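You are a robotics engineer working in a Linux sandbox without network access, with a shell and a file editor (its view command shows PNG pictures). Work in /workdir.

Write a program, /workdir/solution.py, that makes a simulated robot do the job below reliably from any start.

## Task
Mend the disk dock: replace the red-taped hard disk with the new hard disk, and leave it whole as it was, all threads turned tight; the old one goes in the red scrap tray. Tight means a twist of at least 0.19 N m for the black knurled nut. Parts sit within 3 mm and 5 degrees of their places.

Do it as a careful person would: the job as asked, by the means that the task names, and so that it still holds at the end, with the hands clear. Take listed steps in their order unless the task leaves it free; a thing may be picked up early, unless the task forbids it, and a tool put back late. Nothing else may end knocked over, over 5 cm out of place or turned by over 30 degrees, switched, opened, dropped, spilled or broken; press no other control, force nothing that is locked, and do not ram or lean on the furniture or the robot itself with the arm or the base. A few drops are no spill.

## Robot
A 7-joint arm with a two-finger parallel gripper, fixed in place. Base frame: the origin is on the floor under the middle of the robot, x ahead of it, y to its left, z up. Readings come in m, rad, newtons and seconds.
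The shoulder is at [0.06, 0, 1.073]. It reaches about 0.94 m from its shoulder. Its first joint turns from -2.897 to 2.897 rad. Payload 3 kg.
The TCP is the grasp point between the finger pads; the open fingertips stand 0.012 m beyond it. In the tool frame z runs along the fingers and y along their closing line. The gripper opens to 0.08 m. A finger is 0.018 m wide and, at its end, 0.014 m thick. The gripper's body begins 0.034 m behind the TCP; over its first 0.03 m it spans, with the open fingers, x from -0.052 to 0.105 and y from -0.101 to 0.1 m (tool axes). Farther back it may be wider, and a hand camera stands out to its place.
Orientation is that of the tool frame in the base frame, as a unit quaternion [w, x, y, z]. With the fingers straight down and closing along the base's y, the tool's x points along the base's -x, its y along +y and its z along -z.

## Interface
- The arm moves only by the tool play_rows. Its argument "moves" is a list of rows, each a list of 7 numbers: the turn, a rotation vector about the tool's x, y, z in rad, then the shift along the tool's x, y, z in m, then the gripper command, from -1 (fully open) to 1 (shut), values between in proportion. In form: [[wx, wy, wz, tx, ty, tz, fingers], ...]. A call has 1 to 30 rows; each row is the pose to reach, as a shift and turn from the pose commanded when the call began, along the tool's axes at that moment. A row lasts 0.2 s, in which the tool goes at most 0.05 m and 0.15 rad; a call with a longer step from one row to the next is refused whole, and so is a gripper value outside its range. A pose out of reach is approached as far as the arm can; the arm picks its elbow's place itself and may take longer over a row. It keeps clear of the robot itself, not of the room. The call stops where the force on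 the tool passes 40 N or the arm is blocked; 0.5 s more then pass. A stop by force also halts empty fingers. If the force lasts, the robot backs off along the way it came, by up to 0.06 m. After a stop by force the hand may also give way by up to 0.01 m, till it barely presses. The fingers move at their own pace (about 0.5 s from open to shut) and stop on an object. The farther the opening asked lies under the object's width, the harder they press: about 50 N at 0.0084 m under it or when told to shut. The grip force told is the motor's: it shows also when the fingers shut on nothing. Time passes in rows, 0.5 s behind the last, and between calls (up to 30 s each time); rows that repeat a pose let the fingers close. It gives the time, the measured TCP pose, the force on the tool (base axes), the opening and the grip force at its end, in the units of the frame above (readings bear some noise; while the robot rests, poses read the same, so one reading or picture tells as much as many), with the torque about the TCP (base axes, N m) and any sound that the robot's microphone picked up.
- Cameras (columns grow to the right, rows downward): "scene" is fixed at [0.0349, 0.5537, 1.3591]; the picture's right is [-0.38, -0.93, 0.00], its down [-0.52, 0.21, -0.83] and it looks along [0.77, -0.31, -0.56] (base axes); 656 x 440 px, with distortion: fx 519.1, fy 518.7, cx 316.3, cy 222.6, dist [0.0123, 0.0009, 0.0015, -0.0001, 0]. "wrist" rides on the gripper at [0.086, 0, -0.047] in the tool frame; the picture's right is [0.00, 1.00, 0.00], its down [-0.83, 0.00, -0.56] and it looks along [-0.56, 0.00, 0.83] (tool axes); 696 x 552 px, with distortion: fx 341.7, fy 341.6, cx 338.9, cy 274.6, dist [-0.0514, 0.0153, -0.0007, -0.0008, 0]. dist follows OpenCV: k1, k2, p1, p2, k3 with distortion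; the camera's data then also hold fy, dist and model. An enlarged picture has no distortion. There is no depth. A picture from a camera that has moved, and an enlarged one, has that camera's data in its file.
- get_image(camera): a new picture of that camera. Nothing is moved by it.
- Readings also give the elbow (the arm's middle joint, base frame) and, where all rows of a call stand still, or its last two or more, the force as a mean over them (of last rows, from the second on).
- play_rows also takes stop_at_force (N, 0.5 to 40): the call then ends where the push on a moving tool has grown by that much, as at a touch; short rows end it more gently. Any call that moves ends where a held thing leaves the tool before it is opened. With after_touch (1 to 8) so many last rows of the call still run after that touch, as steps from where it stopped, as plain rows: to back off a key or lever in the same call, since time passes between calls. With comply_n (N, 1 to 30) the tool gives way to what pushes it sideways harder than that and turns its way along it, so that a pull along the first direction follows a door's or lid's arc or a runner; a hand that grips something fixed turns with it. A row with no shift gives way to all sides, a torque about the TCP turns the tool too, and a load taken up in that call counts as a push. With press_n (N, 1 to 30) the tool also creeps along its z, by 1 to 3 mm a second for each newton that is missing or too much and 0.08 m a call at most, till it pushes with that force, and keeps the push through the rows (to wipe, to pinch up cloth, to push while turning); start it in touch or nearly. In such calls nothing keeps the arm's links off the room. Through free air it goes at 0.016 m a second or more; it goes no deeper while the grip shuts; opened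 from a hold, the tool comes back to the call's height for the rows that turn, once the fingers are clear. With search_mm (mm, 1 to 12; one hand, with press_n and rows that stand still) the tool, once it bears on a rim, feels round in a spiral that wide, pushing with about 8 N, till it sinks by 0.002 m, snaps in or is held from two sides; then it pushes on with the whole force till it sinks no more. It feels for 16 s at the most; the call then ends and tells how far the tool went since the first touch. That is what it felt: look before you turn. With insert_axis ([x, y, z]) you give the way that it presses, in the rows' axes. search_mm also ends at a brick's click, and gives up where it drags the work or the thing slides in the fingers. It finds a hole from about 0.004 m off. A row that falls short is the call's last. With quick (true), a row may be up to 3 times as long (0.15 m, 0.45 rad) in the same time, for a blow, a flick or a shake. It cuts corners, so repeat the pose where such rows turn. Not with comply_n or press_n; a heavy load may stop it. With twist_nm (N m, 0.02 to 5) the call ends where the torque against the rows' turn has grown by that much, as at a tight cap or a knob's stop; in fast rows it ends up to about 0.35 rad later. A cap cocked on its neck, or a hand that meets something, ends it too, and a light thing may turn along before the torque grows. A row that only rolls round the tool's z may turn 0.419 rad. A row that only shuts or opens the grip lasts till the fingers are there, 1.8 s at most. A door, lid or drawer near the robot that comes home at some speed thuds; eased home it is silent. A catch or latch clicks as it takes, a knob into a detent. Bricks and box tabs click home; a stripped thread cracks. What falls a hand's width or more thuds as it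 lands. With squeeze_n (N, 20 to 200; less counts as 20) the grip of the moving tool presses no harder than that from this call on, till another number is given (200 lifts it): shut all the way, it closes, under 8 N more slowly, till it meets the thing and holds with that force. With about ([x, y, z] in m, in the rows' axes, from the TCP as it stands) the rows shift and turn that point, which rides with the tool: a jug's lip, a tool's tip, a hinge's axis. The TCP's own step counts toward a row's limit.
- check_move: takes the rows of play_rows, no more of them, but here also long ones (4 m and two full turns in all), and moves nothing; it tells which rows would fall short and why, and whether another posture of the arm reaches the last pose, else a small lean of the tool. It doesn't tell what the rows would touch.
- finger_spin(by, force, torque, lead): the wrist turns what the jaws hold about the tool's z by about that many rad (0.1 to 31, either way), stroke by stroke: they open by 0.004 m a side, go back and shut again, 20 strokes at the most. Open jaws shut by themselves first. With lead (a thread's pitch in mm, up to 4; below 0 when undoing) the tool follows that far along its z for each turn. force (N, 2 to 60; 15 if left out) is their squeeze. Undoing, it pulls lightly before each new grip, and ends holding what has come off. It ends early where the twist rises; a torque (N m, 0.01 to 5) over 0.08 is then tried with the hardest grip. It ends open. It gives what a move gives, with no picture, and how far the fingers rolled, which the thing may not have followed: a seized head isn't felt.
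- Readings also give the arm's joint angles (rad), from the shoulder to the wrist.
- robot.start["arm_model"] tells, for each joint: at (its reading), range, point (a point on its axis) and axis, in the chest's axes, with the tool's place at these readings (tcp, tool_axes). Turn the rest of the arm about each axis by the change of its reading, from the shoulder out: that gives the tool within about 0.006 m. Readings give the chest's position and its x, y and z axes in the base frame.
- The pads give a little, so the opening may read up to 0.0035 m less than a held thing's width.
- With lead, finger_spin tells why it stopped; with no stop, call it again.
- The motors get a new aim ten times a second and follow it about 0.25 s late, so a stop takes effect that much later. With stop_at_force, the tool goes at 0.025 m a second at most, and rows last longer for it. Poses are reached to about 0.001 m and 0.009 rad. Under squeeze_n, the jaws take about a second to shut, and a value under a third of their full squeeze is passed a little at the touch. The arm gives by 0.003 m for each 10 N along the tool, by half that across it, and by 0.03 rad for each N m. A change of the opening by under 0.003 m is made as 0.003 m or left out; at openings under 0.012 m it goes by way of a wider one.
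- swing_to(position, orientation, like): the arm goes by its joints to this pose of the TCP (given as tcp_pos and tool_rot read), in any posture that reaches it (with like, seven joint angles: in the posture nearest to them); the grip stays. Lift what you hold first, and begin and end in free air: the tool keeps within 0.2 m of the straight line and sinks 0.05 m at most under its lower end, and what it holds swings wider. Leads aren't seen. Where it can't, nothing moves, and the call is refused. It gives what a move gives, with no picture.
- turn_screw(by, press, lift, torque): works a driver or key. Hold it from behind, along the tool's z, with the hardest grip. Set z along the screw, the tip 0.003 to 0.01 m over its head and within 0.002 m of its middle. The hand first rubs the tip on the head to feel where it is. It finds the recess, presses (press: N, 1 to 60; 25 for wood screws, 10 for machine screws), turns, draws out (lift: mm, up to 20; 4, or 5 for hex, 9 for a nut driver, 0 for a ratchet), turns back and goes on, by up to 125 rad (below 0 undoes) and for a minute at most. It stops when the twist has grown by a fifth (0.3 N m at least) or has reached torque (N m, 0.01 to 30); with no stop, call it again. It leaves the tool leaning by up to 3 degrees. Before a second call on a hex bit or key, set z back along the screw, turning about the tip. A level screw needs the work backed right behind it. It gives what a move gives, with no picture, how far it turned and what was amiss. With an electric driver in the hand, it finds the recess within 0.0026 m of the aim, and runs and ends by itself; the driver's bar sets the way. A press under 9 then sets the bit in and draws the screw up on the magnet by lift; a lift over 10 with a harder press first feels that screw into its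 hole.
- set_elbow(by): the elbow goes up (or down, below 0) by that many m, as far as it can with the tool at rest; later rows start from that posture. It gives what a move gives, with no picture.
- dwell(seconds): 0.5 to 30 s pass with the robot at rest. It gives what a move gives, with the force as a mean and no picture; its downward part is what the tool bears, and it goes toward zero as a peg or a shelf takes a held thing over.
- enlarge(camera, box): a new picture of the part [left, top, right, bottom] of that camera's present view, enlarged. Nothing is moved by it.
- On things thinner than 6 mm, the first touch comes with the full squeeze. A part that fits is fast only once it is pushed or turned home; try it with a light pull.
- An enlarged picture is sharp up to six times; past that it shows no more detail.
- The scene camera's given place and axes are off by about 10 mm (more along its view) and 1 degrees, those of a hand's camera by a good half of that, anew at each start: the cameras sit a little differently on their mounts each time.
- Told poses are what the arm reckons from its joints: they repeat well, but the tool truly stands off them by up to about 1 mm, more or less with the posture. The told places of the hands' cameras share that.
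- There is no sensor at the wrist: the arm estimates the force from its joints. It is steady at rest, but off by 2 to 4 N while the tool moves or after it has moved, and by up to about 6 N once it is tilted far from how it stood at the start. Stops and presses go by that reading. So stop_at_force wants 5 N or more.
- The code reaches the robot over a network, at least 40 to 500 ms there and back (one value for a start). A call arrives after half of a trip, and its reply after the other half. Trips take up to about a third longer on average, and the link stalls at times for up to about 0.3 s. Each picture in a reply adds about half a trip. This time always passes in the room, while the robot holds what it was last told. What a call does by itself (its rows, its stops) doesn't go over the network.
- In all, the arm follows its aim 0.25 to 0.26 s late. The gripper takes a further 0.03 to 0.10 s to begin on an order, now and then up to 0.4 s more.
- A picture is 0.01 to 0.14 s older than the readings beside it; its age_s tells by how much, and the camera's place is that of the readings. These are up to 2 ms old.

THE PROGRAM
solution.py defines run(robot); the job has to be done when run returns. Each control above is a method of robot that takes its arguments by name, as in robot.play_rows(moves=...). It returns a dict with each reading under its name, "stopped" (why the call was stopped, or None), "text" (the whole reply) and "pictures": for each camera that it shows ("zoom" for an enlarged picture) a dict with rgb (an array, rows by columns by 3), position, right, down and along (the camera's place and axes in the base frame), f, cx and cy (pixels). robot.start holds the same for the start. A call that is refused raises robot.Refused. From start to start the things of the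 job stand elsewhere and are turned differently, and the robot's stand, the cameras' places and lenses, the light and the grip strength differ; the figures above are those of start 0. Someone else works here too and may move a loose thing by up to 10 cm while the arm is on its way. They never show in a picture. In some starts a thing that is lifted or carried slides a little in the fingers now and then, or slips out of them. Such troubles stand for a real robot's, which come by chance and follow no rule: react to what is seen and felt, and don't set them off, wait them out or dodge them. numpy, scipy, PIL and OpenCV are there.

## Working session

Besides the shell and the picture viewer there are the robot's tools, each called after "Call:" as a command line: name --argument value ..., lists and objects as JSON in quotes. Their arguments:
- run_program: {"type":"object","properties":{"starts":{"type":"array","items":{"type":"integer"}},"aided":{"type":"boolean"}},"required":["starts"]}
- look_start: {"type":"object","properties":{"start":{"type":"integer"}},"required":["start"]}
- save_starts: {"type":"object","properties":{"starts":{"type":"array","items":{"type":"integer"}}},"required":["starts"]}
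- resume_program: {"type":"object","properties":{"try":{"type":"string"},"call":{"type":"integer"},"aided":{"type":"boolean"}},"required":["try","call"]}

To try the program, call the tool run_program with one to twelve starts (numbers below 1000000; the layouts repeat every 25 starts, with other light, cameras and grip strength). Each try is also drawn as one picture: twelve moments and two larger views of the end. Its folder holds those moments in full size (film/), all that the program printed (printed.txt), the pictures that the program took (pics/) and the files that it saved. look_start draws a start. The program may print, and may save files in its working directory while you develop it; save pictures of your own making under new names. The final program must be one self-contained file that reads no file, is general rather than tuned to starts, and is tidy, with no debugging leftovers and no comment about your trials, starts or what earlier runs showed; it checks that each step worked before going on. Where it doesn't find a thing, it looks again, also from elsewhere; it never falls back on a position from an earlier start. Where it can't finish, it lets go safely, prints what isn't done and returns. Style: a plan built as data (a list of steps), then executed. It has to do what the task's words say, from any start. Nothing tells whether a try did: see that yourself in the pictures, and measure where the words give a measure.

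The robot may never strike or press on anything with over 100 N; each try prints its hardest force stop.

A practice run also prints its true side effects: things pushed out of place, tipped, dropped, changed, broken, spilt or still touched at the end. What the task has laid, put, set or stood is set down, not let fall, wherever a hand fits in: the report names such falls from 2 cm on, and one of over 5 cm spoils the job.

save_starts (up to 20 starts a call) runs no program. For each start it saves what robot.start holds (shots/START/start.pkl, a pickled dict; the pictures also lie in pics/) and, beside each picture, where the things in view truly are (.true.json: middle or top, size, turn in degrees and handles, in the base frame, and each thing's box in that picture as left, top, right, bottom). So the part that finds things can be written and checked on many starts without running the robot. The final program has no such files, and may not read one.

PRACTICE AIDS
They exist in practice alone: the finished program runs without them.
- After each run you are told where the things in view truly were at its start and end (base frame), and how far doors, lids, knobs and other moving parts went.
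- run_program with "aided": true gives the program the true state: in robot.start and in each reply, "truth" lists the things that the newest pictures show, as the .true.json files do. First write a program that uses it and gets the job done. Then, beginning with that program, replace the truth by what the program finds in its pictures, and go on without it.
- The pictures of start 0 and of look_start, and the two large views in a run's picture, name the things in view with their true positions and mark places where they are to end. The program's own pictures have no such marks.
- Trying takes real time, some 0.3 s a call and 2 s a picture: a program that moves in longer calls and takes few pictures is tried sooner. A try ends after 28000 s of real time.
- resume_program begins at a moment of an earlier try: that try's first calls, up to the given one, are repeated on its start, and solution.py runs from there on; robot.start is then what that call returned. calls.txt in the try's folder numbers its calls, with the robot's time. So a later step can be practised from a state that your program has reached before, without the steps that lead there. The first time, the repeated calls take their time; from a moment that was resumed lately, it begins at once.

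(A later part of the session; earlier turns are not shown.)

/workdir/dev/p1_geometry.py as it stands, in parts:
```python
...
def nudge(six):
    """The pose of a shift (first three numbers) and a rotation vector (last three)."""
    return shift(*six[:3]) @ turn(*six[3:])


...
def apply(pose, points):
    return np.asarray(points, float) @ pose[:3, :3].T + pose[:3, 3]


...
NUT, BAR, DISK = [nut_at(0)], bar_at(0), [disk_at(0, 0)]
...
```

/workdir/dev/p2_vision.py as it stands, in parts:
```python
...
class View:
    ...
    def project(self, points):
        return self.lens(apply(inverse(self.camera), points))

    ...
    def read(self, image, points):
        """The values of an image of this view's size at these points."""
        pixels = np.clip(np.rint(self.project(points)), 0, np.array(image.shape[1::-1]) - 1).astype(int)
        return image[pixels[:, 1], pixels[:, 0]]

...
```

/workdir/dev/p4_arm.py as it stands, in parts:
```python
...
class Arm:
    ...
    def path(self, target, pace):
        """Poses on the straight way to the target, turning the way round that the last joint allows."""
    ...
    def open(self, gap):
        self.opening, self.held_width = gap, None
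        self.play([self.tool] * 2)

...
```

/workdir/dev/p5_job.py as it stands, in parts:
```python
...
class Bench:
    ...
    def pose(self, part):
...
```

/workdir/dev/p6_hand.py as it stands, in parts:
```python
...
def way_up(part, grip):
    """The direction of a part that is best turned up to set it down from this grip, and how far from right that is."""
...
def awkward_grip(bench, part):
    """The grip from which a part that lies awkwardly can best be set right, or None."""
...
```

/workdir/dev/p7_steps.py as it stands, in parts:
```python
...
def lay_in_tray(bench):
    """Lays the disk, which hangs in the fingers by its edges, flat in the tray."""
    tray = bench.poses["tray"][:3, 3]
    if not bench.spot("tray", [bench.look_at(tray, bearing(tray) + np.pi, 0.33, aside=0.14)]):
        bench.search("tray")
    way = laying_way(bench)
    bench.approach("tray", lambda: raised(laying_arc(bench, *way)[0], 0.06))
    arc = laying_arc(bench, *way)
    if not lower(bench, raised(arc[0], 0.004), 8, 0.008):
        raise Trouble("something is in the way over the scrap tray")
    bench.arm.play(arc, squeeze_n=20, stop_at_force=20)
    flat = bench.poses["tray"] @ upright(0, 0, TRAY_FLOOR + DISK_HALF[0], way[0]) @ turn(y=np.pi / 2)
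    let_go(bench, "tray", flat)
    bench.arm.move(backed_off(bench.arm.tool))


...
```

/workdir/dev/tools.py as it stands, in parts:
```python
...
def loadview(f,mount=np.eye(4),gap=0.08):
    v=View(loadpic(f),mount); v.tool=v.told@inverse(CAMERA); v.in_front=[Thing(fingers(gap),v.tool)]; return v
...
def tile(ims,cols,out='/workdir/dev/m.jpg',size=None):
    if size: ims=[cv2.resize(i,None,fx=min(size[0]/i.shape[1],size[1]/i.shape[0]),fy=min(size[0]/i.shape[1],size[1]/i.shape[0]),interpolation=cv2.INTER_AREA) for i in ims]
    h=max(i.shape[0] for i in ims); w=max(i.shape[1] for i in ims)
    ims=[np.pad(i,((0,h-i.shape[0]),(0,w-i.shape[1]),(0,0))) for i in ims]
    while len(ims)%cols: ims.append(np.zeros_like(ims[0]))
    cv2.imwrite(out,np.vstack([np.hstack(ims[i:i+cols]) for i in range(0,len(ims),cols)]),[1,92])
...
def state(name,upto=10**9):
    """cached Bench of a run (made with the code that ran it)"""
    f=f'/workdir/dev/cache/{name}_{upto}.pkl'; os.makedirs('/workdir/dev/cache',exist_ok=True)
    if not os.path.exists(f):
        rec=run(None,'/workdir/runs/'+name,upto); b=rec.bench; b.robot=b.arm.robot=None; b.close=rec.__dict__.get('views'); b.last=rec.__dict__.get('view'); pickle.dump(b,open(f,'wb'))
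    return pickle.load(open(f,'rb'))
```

```bash
cd /workdir; for n in 4 19; do echo == $n; grep -v '^[0-9]* get_image' runs/023_start$n/log.txt | sed 's/play_r {moves: /p/; s/stop_at_force/sf/' | cut -c1-190 | grep -E -B5 -A2 'passed|40 N|over 40' | head -40; done; echo; grep -E 'INJECT|FOUND|##' -A0 runs/023_start{4,6,19}/log.txt | grep -v '^--' | cut -c10-150 | grep -v 'slipped out'
```

```text
== 4
186 p6} t 489.8 [0.4702, 0.428, 0.9194] F [-0.6, -1.8, 1.1] g 0.0236 q7 1.065   
187 p10} t 492.5 [0.6521, 0.2125, 0.92] F [0.7, -0.8, 0.4] g 0.0236 q7 -0.469   
188 p26, sf: 8} t 498.8 [0.6502, 0.2136, 0.7835] F [-1.6, -2.6, 2.9] g 0.0234 q7 -0.454   
      TRUE black knurled nut [0.65, 0.216, 0.776] -113.0 0
   hold nut 6 0.42 0.48 [-0.1 -0.2  6. ] [-0.001  0.    -1.   ]
190 p6, sf: 6} t 501.4 [0.6502, 0.2132, 0.7564] F [0.2, -3.0, 0.5] g 0.0234 q7 -0.463 STOP 6: the force on the tool passed its limit at 40 N (the readings are from after the stop); the comma
191 p2} t 502.7 [0.6504, 0.2132, 0.7565] F [0.3, -2.9, 0.8] g 0.0354 q7 -0.463   
192 p3} t 504.1 [0.6505, 0.2138, 0.7964] F [-2.2, -0.6, 0.3] g 0.0354 q7 -0.466   
== 19
370 p21} t 780.6 [0.6736, -0.0006, 0.9162] F [-1.4, -0.2, -0.4] g 0.0276 q7 0.176   
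371 p14} t 784.0 [0.5874, -0.1147, 0.9165] F [-1.5, -0.7, -1.0] g 0.0276 q7 1.527   
372 p26, sf: 8} t 790.1 [0.5879, -0.1133, 0.7808] F [0.7, 0.0, 0.1] g 0.0276 q7 1.759   
      TRUE blue hold-down bar [0.588, -0.081, 0.775] -90.0 0
   hold bar 1 1.0 1.0 [32.5  0.3  7.5] [ 0.003 -0.    -1.   ]
374 p7, sf: 6} t 792.6 [0.5876, -0.1137, 0.7522] F [-1.2, 0.3, 1.0] g 0.0276 q7 1.78 STOP 7: the force on the tool passed its limit at 40 N (the readings are from after the stop); the comman
375 p2} t 793.9 [0.5877, -0.1136, 0.7522] F [-0.9, 0.3, 0.7] g 0.0396 q7 1.782   
376 p3} t 795.1 [0.5875, -0.1132, 0.7921] F [-2.0, 0.7, 0.2] g 0.0396 q7 1.726   

start4/log.txt:   INJECTED DROP nut
start4/log.txt:   FOUND nut astray [0.49, 0.74, 0.9] [0.6303 0.2833 0.7522] y55.5 t90.0 [0.75 0.66 0.  ]
start4/log.txt:   FOUND nut astray [0.75, 0.61, 0.7] [0.4813 0.3941 0.7522] y-77.6 t90.0 [ 0.87  0.5  -0.  ]
start4/log.txt:   FOUND nut astray [0.56, 0.86, 0.81] [0.6306 0.2340 0.7522] y-83.7 t90.0 [ 0.35  0.94 -0.  ]
start4/log.txt:   FOUND nut astray [0.37, 0.52, 0.43] [0.4703 0.4292 0.7490] y86.1 t0.0 [-0. -0.  1.]
start4/log.txt:   FOUND bar astray [0.92, 0.92, 0.96] [0.6105 0.4449 0.8599] y-94.8 t0.0 [-0.  0.  1.]
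start4/log.txt:## Trying to lift off the bar and set it aside: the bar is no longer where it was.
start4/log.txt:   INJECTED DROP bar
start4/log.txt:   FOUND bar astray [0.32, 0.29, 1.0] [0.4415 0.3540 0.7460] y-40.0 t0.0 [ 0. -0.  1.]
start4/log.txt:   INJECTED DROP old disk
start4/log.txt:   FOUND old disk astray [0.22, 0.23, 0.76] [0.3701 0.4083 0.7750] y-47.5 t90.0 [-0.74 -0.68  0.  ]
start4/log.txt:   INJECTED DROP new disk
start4/log.txt:   FOUND new disk astray [0.68, 0.68, 0.45] [0.7408 0.4228 0.7750] y-76.8 t90.0 [ 0.97  0.23 -0.  ]
start4/log.txt:   FOUND new disk astray [0.73, 0.54, 0.73] [0.4604 0.4150 0.7750] y100.4 t90.0 [-0.98 -0.18 -0.  ]
start4/log.txt:   INJECTED DROP bar
start4/log.txt:   FOUND bar astray [0.12, 0.27, 0.91] [0.7032 0.2368 0.7534] y-137.6 t44.1 [ 0.47 -0.51  0.72]
start4/log.txt:## Trying to put the bar back on its pins: the bar lies where the hand cannot take it.
start4/log.txt:## Trying to put the bar back on its pins: the bar lies where the hand cannot take it.
start4/log.txt:## Trying to put the bar back on its pins: the bar lies where the hand cannot take it.
start4/log.txt:## Trying to put the bar back on its pins: the bar lies where the hand cannot take it.
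start4/log.txt:## Not done: put the bar back on its pins; screw the nut on tight; take the hand away and look the work over.
start6/log.txt:   INJECTED DROP nut
start6/log.txt:   FOUND nut astray [0.37, 0.4, 0.5] [0.1454 0.7643 0.7487] y98.5 t0.0 [-0. -0.  1.]
start6/log.txt:   INJECTED DROP bar
start6/log.txt:   FOUND bar astray [0.24, 0.24, 0.94] [0.4088 0.5634 0.7457] y4.5 t0.0 [-0.  0.  1.]
start6/log.txt:   INJECTED DROP old disk
start6/log.txt:   FOUND old disk astray [0.52, 0.6, 0.85] [0.3966 0.5725 0.7472] y15.4 t90.0 [0.9  0.43 0.  ]
start6/log.txt:   INJECTED DROP new disk
start6/log.txt:   FOUND new disk astray [0.78, 0.15, 0.92] [0.4800 0.7450 0.7956] y-6.6 t0.0 [ 0. -0.  1.]
start6/log.txt:   INJECTED DROP bar
start6/log.txt:   FOUND bar astray [0.75, 0.28, 1.0] [0.1567 0.7620 0.7457] y-100.0 t0.0 [-0. -0.  1.]
start6/log.txt:## Trying to put the bar back on its pins: the bar is no longer where it was.
start6/log.txt:   INJECTED DROP nut
start6/log.txt:   FOUND nut astray [0.39, 0.51, 0.43] [0.0925 0.5520 0.7487] y88.5 t0.0 [ 0. -0.  1.]
start6/log.txt:## Done: the dock is mended and the old disk is in the scrap tray.
start19/log.txt:   INJECTED DROP nut
start19/log.txt:   FOUND nut astray [0.24, 0.43, 0.34] [0.8067 0.1596 0.7475] y-21.6 t0.0 [-0.  0.  1.]
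start19/log.txt:   INJECTED DROP bar
start19/log.txt:   FOUND bar astray [0.24, 0.25, 0.99] [0.6625 0.0567 0.8589] y-75.0 t0.0 [-0. -0.  1.]
start19/log.txt:   INJECTED DROP old disk
start19/log.txt:   FOUND old disk astray [0.74, 0.74, 0.77] [0.8612 -0.0413 0.7460] y73.9 t90.0 [-0.52  0.85  0.  ]
start19/log.txt:   INJECTED DROP new disk
start19/log.txt:   FOUND new disk astray [0.86, 0.14, 0.94] [0.7741 -0.0986 0.7948] y-86.1 t0.0 [-0. -0.  1.]
start19/log.txt:   INJECTED DROP bar
start19/log.txt:   FOUND bar astray [0.0, 0.26, 0.99] [0.6575 0.0826 0.8588] y-72.0 t0.0 [-0. -0.  1.]
start19/log.txt:   FOUND bar astray [0.25, 0.35, 0.99] [0.8373 0.1697 0.7445] y170.1 t0.0 [-0. -0.  1.]
start19/log.txt:## Trying to put the bar back on its pins: the bar is no longer where it was.
start19/log.txt:   FOUND bar astray [0.0, 0.34, 0.95] [0.5869 -0.0802 0.7445] y-89.8 t0.0 [-0. -0.  1.]
start19/log.txt:   INJECTED DROP nut
start19/log.txt:   FOUND nut astray [0.22, 0.44, 0.46] [0.6472 0.1784 0.8743] y-58.3 t0.0 [ 0. -0.  1.]
start19/log.txt:## Done: the dock is mended and the old disk is in the scrap tray.
```

```bash
cd /workdir; for n in 0 4 13 15; do echo == $n; grep -E 'TRUE black knurled|FOUND nut|INJECTED DROP nut|##.*nut and' runs/023_start$n/log.txt | cut -c1-110 | awk 'NR>2' | head -24; done; cat > /tmp/a.py <<'E'
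exec(open('/workdir/dev/tools.py').read())
ims=[]
def crop(v,p):
    px=v.project(apply(p,NUT[0].corners)); c=px.mean(0); 
    return cv2.resize(np.clip(cv2.getRectSubPix(v.rgb,(70,70),tuple(c))[:,:,::-1]*2.5,0,255).astype(np.uint8),None,fx=4,fy=4,interpolation=cv2.INTER_CUBIC)
b=state('023_start0'); ims+=[crop(v,b.pose('nut')) for v in b.close]
import re
L=open('/workdir/runs/023_start4/log.txt').read().split('\n')
calls=[int(L[i-1].split()[0]) for i,l in enumerate(L) if 'FOUND nut' in l]; pr(calls)
for c in calls[:3]:
    b=state('023_start4',c); ims+=[crop(v,b.pose('nut')) for v in b.close]
tile(ims,6)
E
python3 /tmp/a.py
```

```text
== 0
      TRUE black knurled nut [0.737, 0.29, 0.881] -52.0 0
      TRUE black knurled nut [0.737, 0.29, 0.886] -52.0 1
   INJECTED DROP nut
## Trying to unscrew the nut and set it aside: it slipped out of the fingers.
      TRUE black knurled nut [0.439, 0.377, 0.749] -74.0 180
   FOUND nut astray [0.42, 0.3, 0.31] [0.4401 0.3783 0.7492] y57.6 t0.0 [-0.  0.  1.]
      TRUE black knurled nut [0.507, 0.335, 0.749] -70.0 180
## Trying to unscrew the nut and set it aside: the nut is no longer where it was.
   FOUND nut astray [0.33, 0.27, 0.36] [0.5087 0.3358 0.7492] y45.2 t0.0 [0. 0. 1.]
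## Trying to unscrew the nut and set it aside: there is no room on the mat for the bar.
## Trying to unscrew the nut and set it aside: there is no room on the mat for the bar.
## Trying to unscrew the nut and set it aside: there is no room on the mat for the bar.
## Not done: unscrew the nut and set it aside; lift off the bar and set it aside; lay the red-taped disk in th
== 4
      TRUE black knurled nut [0.61, 0.444, 0.881] -16.0 0
      TRUE black knurled nut [0.61, 0.444, 0.886] -16.0 0
   INJECTED DROP nut
## Trying to unscrew the nut and set it aside: it slipped out of the fingers.
      TRUE black knurled nut [0.63, 0.282, 0.752] 131.0 90
   FOUND nut astray [0.49, 0.74, 0.9] [0.6303 0.2833 0.7522] y55.5 t90.0 [0.75 0.66 0.  ]
      TRUE black knurled nut [0.629, 0.282, 0.917] 131.0 90
      TRUE black knurled nut [0.481, 0.393, 0.782] 143.0 82
      TRUE black knurled nut [0.481, 0.393, 0.752] 120.0 90
   FOUND nut astray [0.75, 0.61, 0.7] [0.4813 0.3941 0.7522] y-77.6 t90.0 [ 0.87  0.5  -0.  ]
      TRUE black knurled nut [0.481, 0.393, 0.917] 119.0 90
      TRUE black knurled nut [0.63, 0.234, 0.782] 167.0 88
      TRUE black knurled nut [0.63, 0.233, 0.752] 160.0 90
   FOUND nut astray [0.56, 0.86, 0.81] [0.6306 0.2340 0.7522] y-83.7 t90.0 [ 0.35  0.94 -0.  ]
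      TRUE black knurled nut [0.63, 0.233, 0.917] 160.0 90
      TRUE black knurled nut [0.479, 0.432, 0.785] -172.0 47
      TRUE black knurled nut [0.47, 0.428, 0.749] -168.0 0
   FOUND nut astray [0.37, 0.52, 0.43] [0.4703 0.4292 0.7490] y86.1 t0.0 [-0. -0.  1.]
      TRUE black knurled nut [0.65, 0.216, 0.776] -113.0 0
      TRUE black knurled nut [0.65, 0.215, 0.749] -113.0 0
      TRUE black knurled nut [0.648, 0.219, 0.749] -111.0 0
== 13
      TRUE black knurled nut [0.331, 0.674, 0.881] 14.0 0
      TRUE black knurled nut [0.331, 0.674, 0.886] 14.0 0
   INJECTED DROP nut
## Trying to unscrew the nut and set it aside: it slipped out of the fingers.
      TRUE black knurled nut [0.011, 0.544, 0.749] 129.0 0
   FOUND nut astray [0.4, 0.59, 0.42] [0.0110 0.5432 0.7485] y67.2 t0.0 [ 0. -0.  1.]
      TRUE black knurled nut [0.36, 0.524, 0.779] 55.0 0
      TRUE black knurled nut [0.361, 0.524, 0.749] 55.0 0
== 15
      TRUE black knurled nut [0.261, 0.671, 0.88] 5.0 0
      TRUE black knurled nut [0.261, 0.67, 0.887] -176.0 1
   INJECTED DROP nut
## Trying to unscrew the nut and set it aside: it slipped out of the fingers.
      TRUE black knurled nut [0.458, 0.612, 0.749] 52.0 0
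   FOUND nut astray [0.47, 0.59, 0.48] [0.4572 0.6127 0.7491] y65.8 t0.0 [0. 0. 1.]
      TRUE black knurled nut [0.542, 0.591, 0.779] 37.0 0
      TRUE black knurled nut [0.542, 0.591, 0.749] 37.0 0
[57, 89, 127, 166]
```

View /workdir/dev/m.jpg

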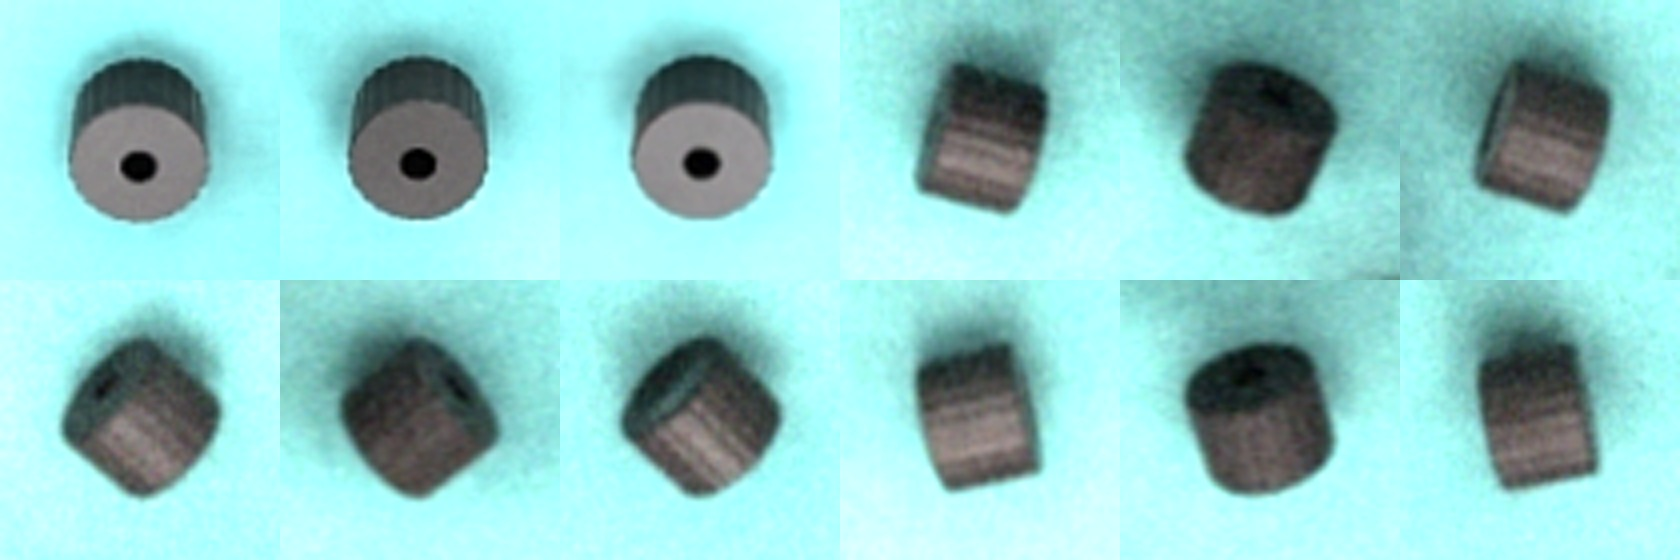

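```bash
cd /workdir
cat > /tmp/a.py <<'E'
exec(open('/workdir/dev/tools.py').read())
import re
ims=[]
def pics(name):
    log=pickle.load(open(f'/workdir/runs/{name}/rec.pkl','rb'))
    own=sorted(glob.glob(f'/workdir/runs/{name}/pics/*.png'),key=lambda f:int(os.path.basename(f).split('_')[0]))
    idx=[i for i,e in enumerate(log) for p in e[2].get('pictures',{})]
    return dict(zip(idx,own[len(own)-len(idx):]))
for name in ('023_start0','023_start4','023_start6','023_start13','023_start15','023_start19','022_start21'):
    L=open(f'/workdir/runs/{name}/log.txt').read().split('\n'); P=pics(name)
    m=[l for l in L if l.startswith('   mount')][-1]; six=np.array([float(x) for x in re.findall(r'-?\d+\.\d*',m)[:6]])/1000
    i=[i for i,l in enumerate(L) if 'FOUND nut' in l][-1]; c=int(L[i-1].split()[0]); p=np.array(re.findall(r'\] \[([^\]]*)\] y',L[i])[0].split(),float)
    for k in (c-2,c):
        v=loadview(P[k],nudge(six)); px=v.project([p])[0]
        ims.append(cv2.resize(np.clip(cv2.getRectSubPix(v.rgb,(60,60),tuple(px))[:,:,::-1]*2.5,0,255).astype(np.uint8),None,fx=3.5,fy=3.5,interpolation=cv2.INTER_CUBIC))
tile(ims,7)
E
python3 /tmp/a.py
```

```text
(no output)
```

View /workdir/dev/m.jpg

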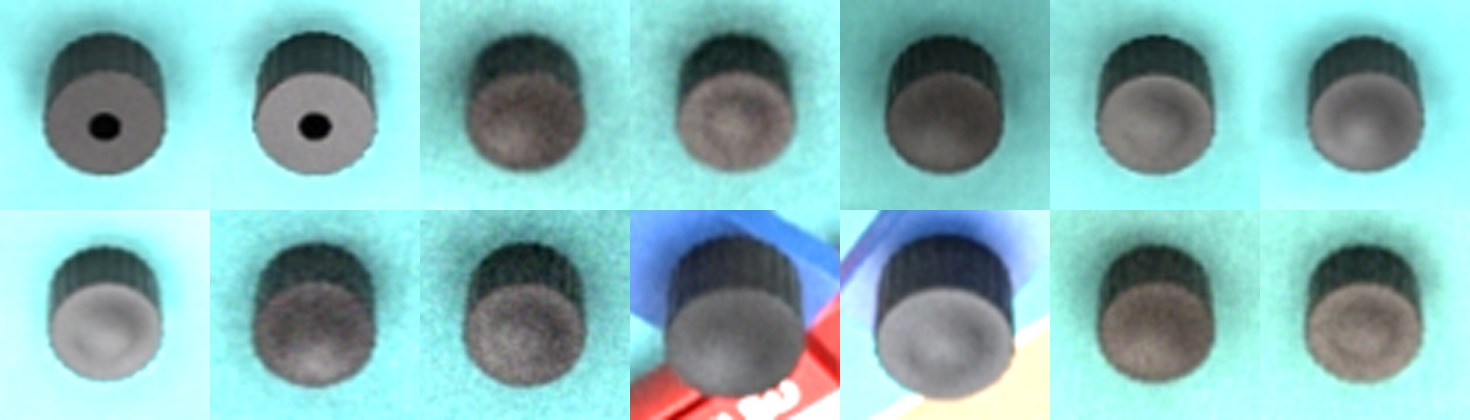

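```bash
cd /workdir
mkdir -p dev/bak2; cp dev/p[0-9]_*.py dev/recorder.py dev/bak2/
cat > /tmp/a.py <<'E'
exec(open('/workdir/dev/tools.py').read())
import time
for c in (57,89,127):
    b=state('023_start4',c); t=time.time(); g=awkward_grip(b,'nut'); pr(c,time.time()-t,g[:3].round(3).tolist(),way_up('nut',g),(b.pose('nut')@g)[2,:3])
E
python3 /tmp/a.py; grep -v '^[0-9]* get_image' runs/023_start4/log.txt | sed 's/play_r {moves: /p/; s/stop_at_force/sf/' | cut -c1-130 | sed -n '/^58 /,/^78 /p'
```

```text
57 0.8120059967041016 [[-0.383, -0.0, -0.924, 0.012], [0.0, -1.0, 0.0, -0.0], [-0.924, 0.0, 0.383, -0.005]] (array([1., 0., 0.]), np.float64(2.0)) [-0.3827 -0.     -0.9239]
89 1.6736438274383545 [[-0.0, -0.0, -1.0, 0.004], [0.0, -1.0, 0.0, -0.0], [-1.0, 0.0, 0.0, -0.0]] (array([1., 0., 0.]), np.float64(2.0)) [ 0. -0. -1.]
127 0.9000453948974609 [[0.259, -0.0, -0.966, 0.014], [-0.0, -1.0, 0.0, -0.0], [-0.966, 0.0, -0.259, 0.004]] (array([ 0.7236, -0.    ,  0.6902]), np.float64(0.7871155058980399)) [ 0.2588 -0.     -0.9659]
58 p2} t 266.8 [0.6633, 0.2629, 0.9169] F [-1.8, -0.5, 1.1] g 0.04 q7 -2.025   
59 p18} t 271.2 [0.6274, 0.2789, 0.9199] F [-1.2, -0.4, -0.1] g 0.04 q7 -0.358   
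   spot nut True [1.0] [0.6299 0.2829 0.7522] y-139.4 t90.0
61 p5} t 273.3 [0.6262, 0.2781, 0.7939] F [-0.3, -0.5, -1.0] g 0.04 q7 -0.33   
   spot nut True [1.0] [0.6309 0.2837 0.7522] y40.8 t90.0
63 p2} t 274.9 [0.6275, 0.2786, 0.7941] F [-0.1, -0.5, -0.1] g 0.04 q7 -0.332   
   spot nut True [1.0] [0.6308 0.2836 0.7522] y40.7 t90.0
65 p7, sf: 8} t 277.6 [0.6274, 0.2792, 0.7638] F [-0.9, -1.5, 2.1] g 0.04 q7 -0.34   
66 p3, squeeze_n: 200} t 279.1 [0.6273, 0.2792, 0.7641] F [-0.1, -1.5, 1.0] g 0.023 q7 -0.339   
67 p7, sf: 15} t 281.3 [0.6274, 0.2792, 0.7936] F [-2.0, -1.2, -1.7] g 0.023 q7 -0.326   
68 p5} t 283.1 [0.6273, 0.2787, 0.9289] F [-0.7, -0.7, -2.0] g 0.023 q7 -0.333   
      TRUE black knurled nut [0.629, 0.282, 0.917] 131.0 90
   hold nut 1 0.89 0.89 [ 0.9 -0.  12.4] [-0.921  0.     0.388]
70 p7} t 286.3 [0.4781, 0.3906, 0.9291] F [-0.5, -1.6, 0.1] g 0.023 q7 0.56   
71 p26, sf: 8} t 292.5 [0.4784, 0.3909, 0.7939] F [-1.2, -0.8, 0.5] g 0.023 q7 0.784   
      TRUE black knurled nut [0.481, 0.393, 0.782] 143.0 82
   hold nut 1 0.84 0.84 [ 0.3 -0.1 12.4] [-0.965 -0.     0.264]
73 p7, sf: 6} t 295.1 [0.479, 0.3917, 0.7645] F [-1.5, -2.3, 4.7] g 0.0232 q7 0.681   
74 p2} t 296.4 [0.4788, 0.3918, 0.7633] F [-1.0, -2.2, 1.5] g 0.035 q7 0.681   
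75 p3} t 297.8 [0.479, 0.3917, 0.8029] F [-0.3, -1.4, -1.2] g 0.035 q7 0.641   
76 p5} t 299.6 [0.4786, 0.3914, 0.9194] F [-0.9, -1.4, 0.5] g 0.035 q7 0.461   
77 p2} t 300.9 [0.4787, 0.3915, 0.9192] F [-0.9, -1.4, 0.6] g 0.08 q7 0.461   
78 p20} t 305.7 [0.6976, 0.4281, 1.0645] F [-1.1, -2.7, 0.5] g 0.08 q7 -2.162   
```

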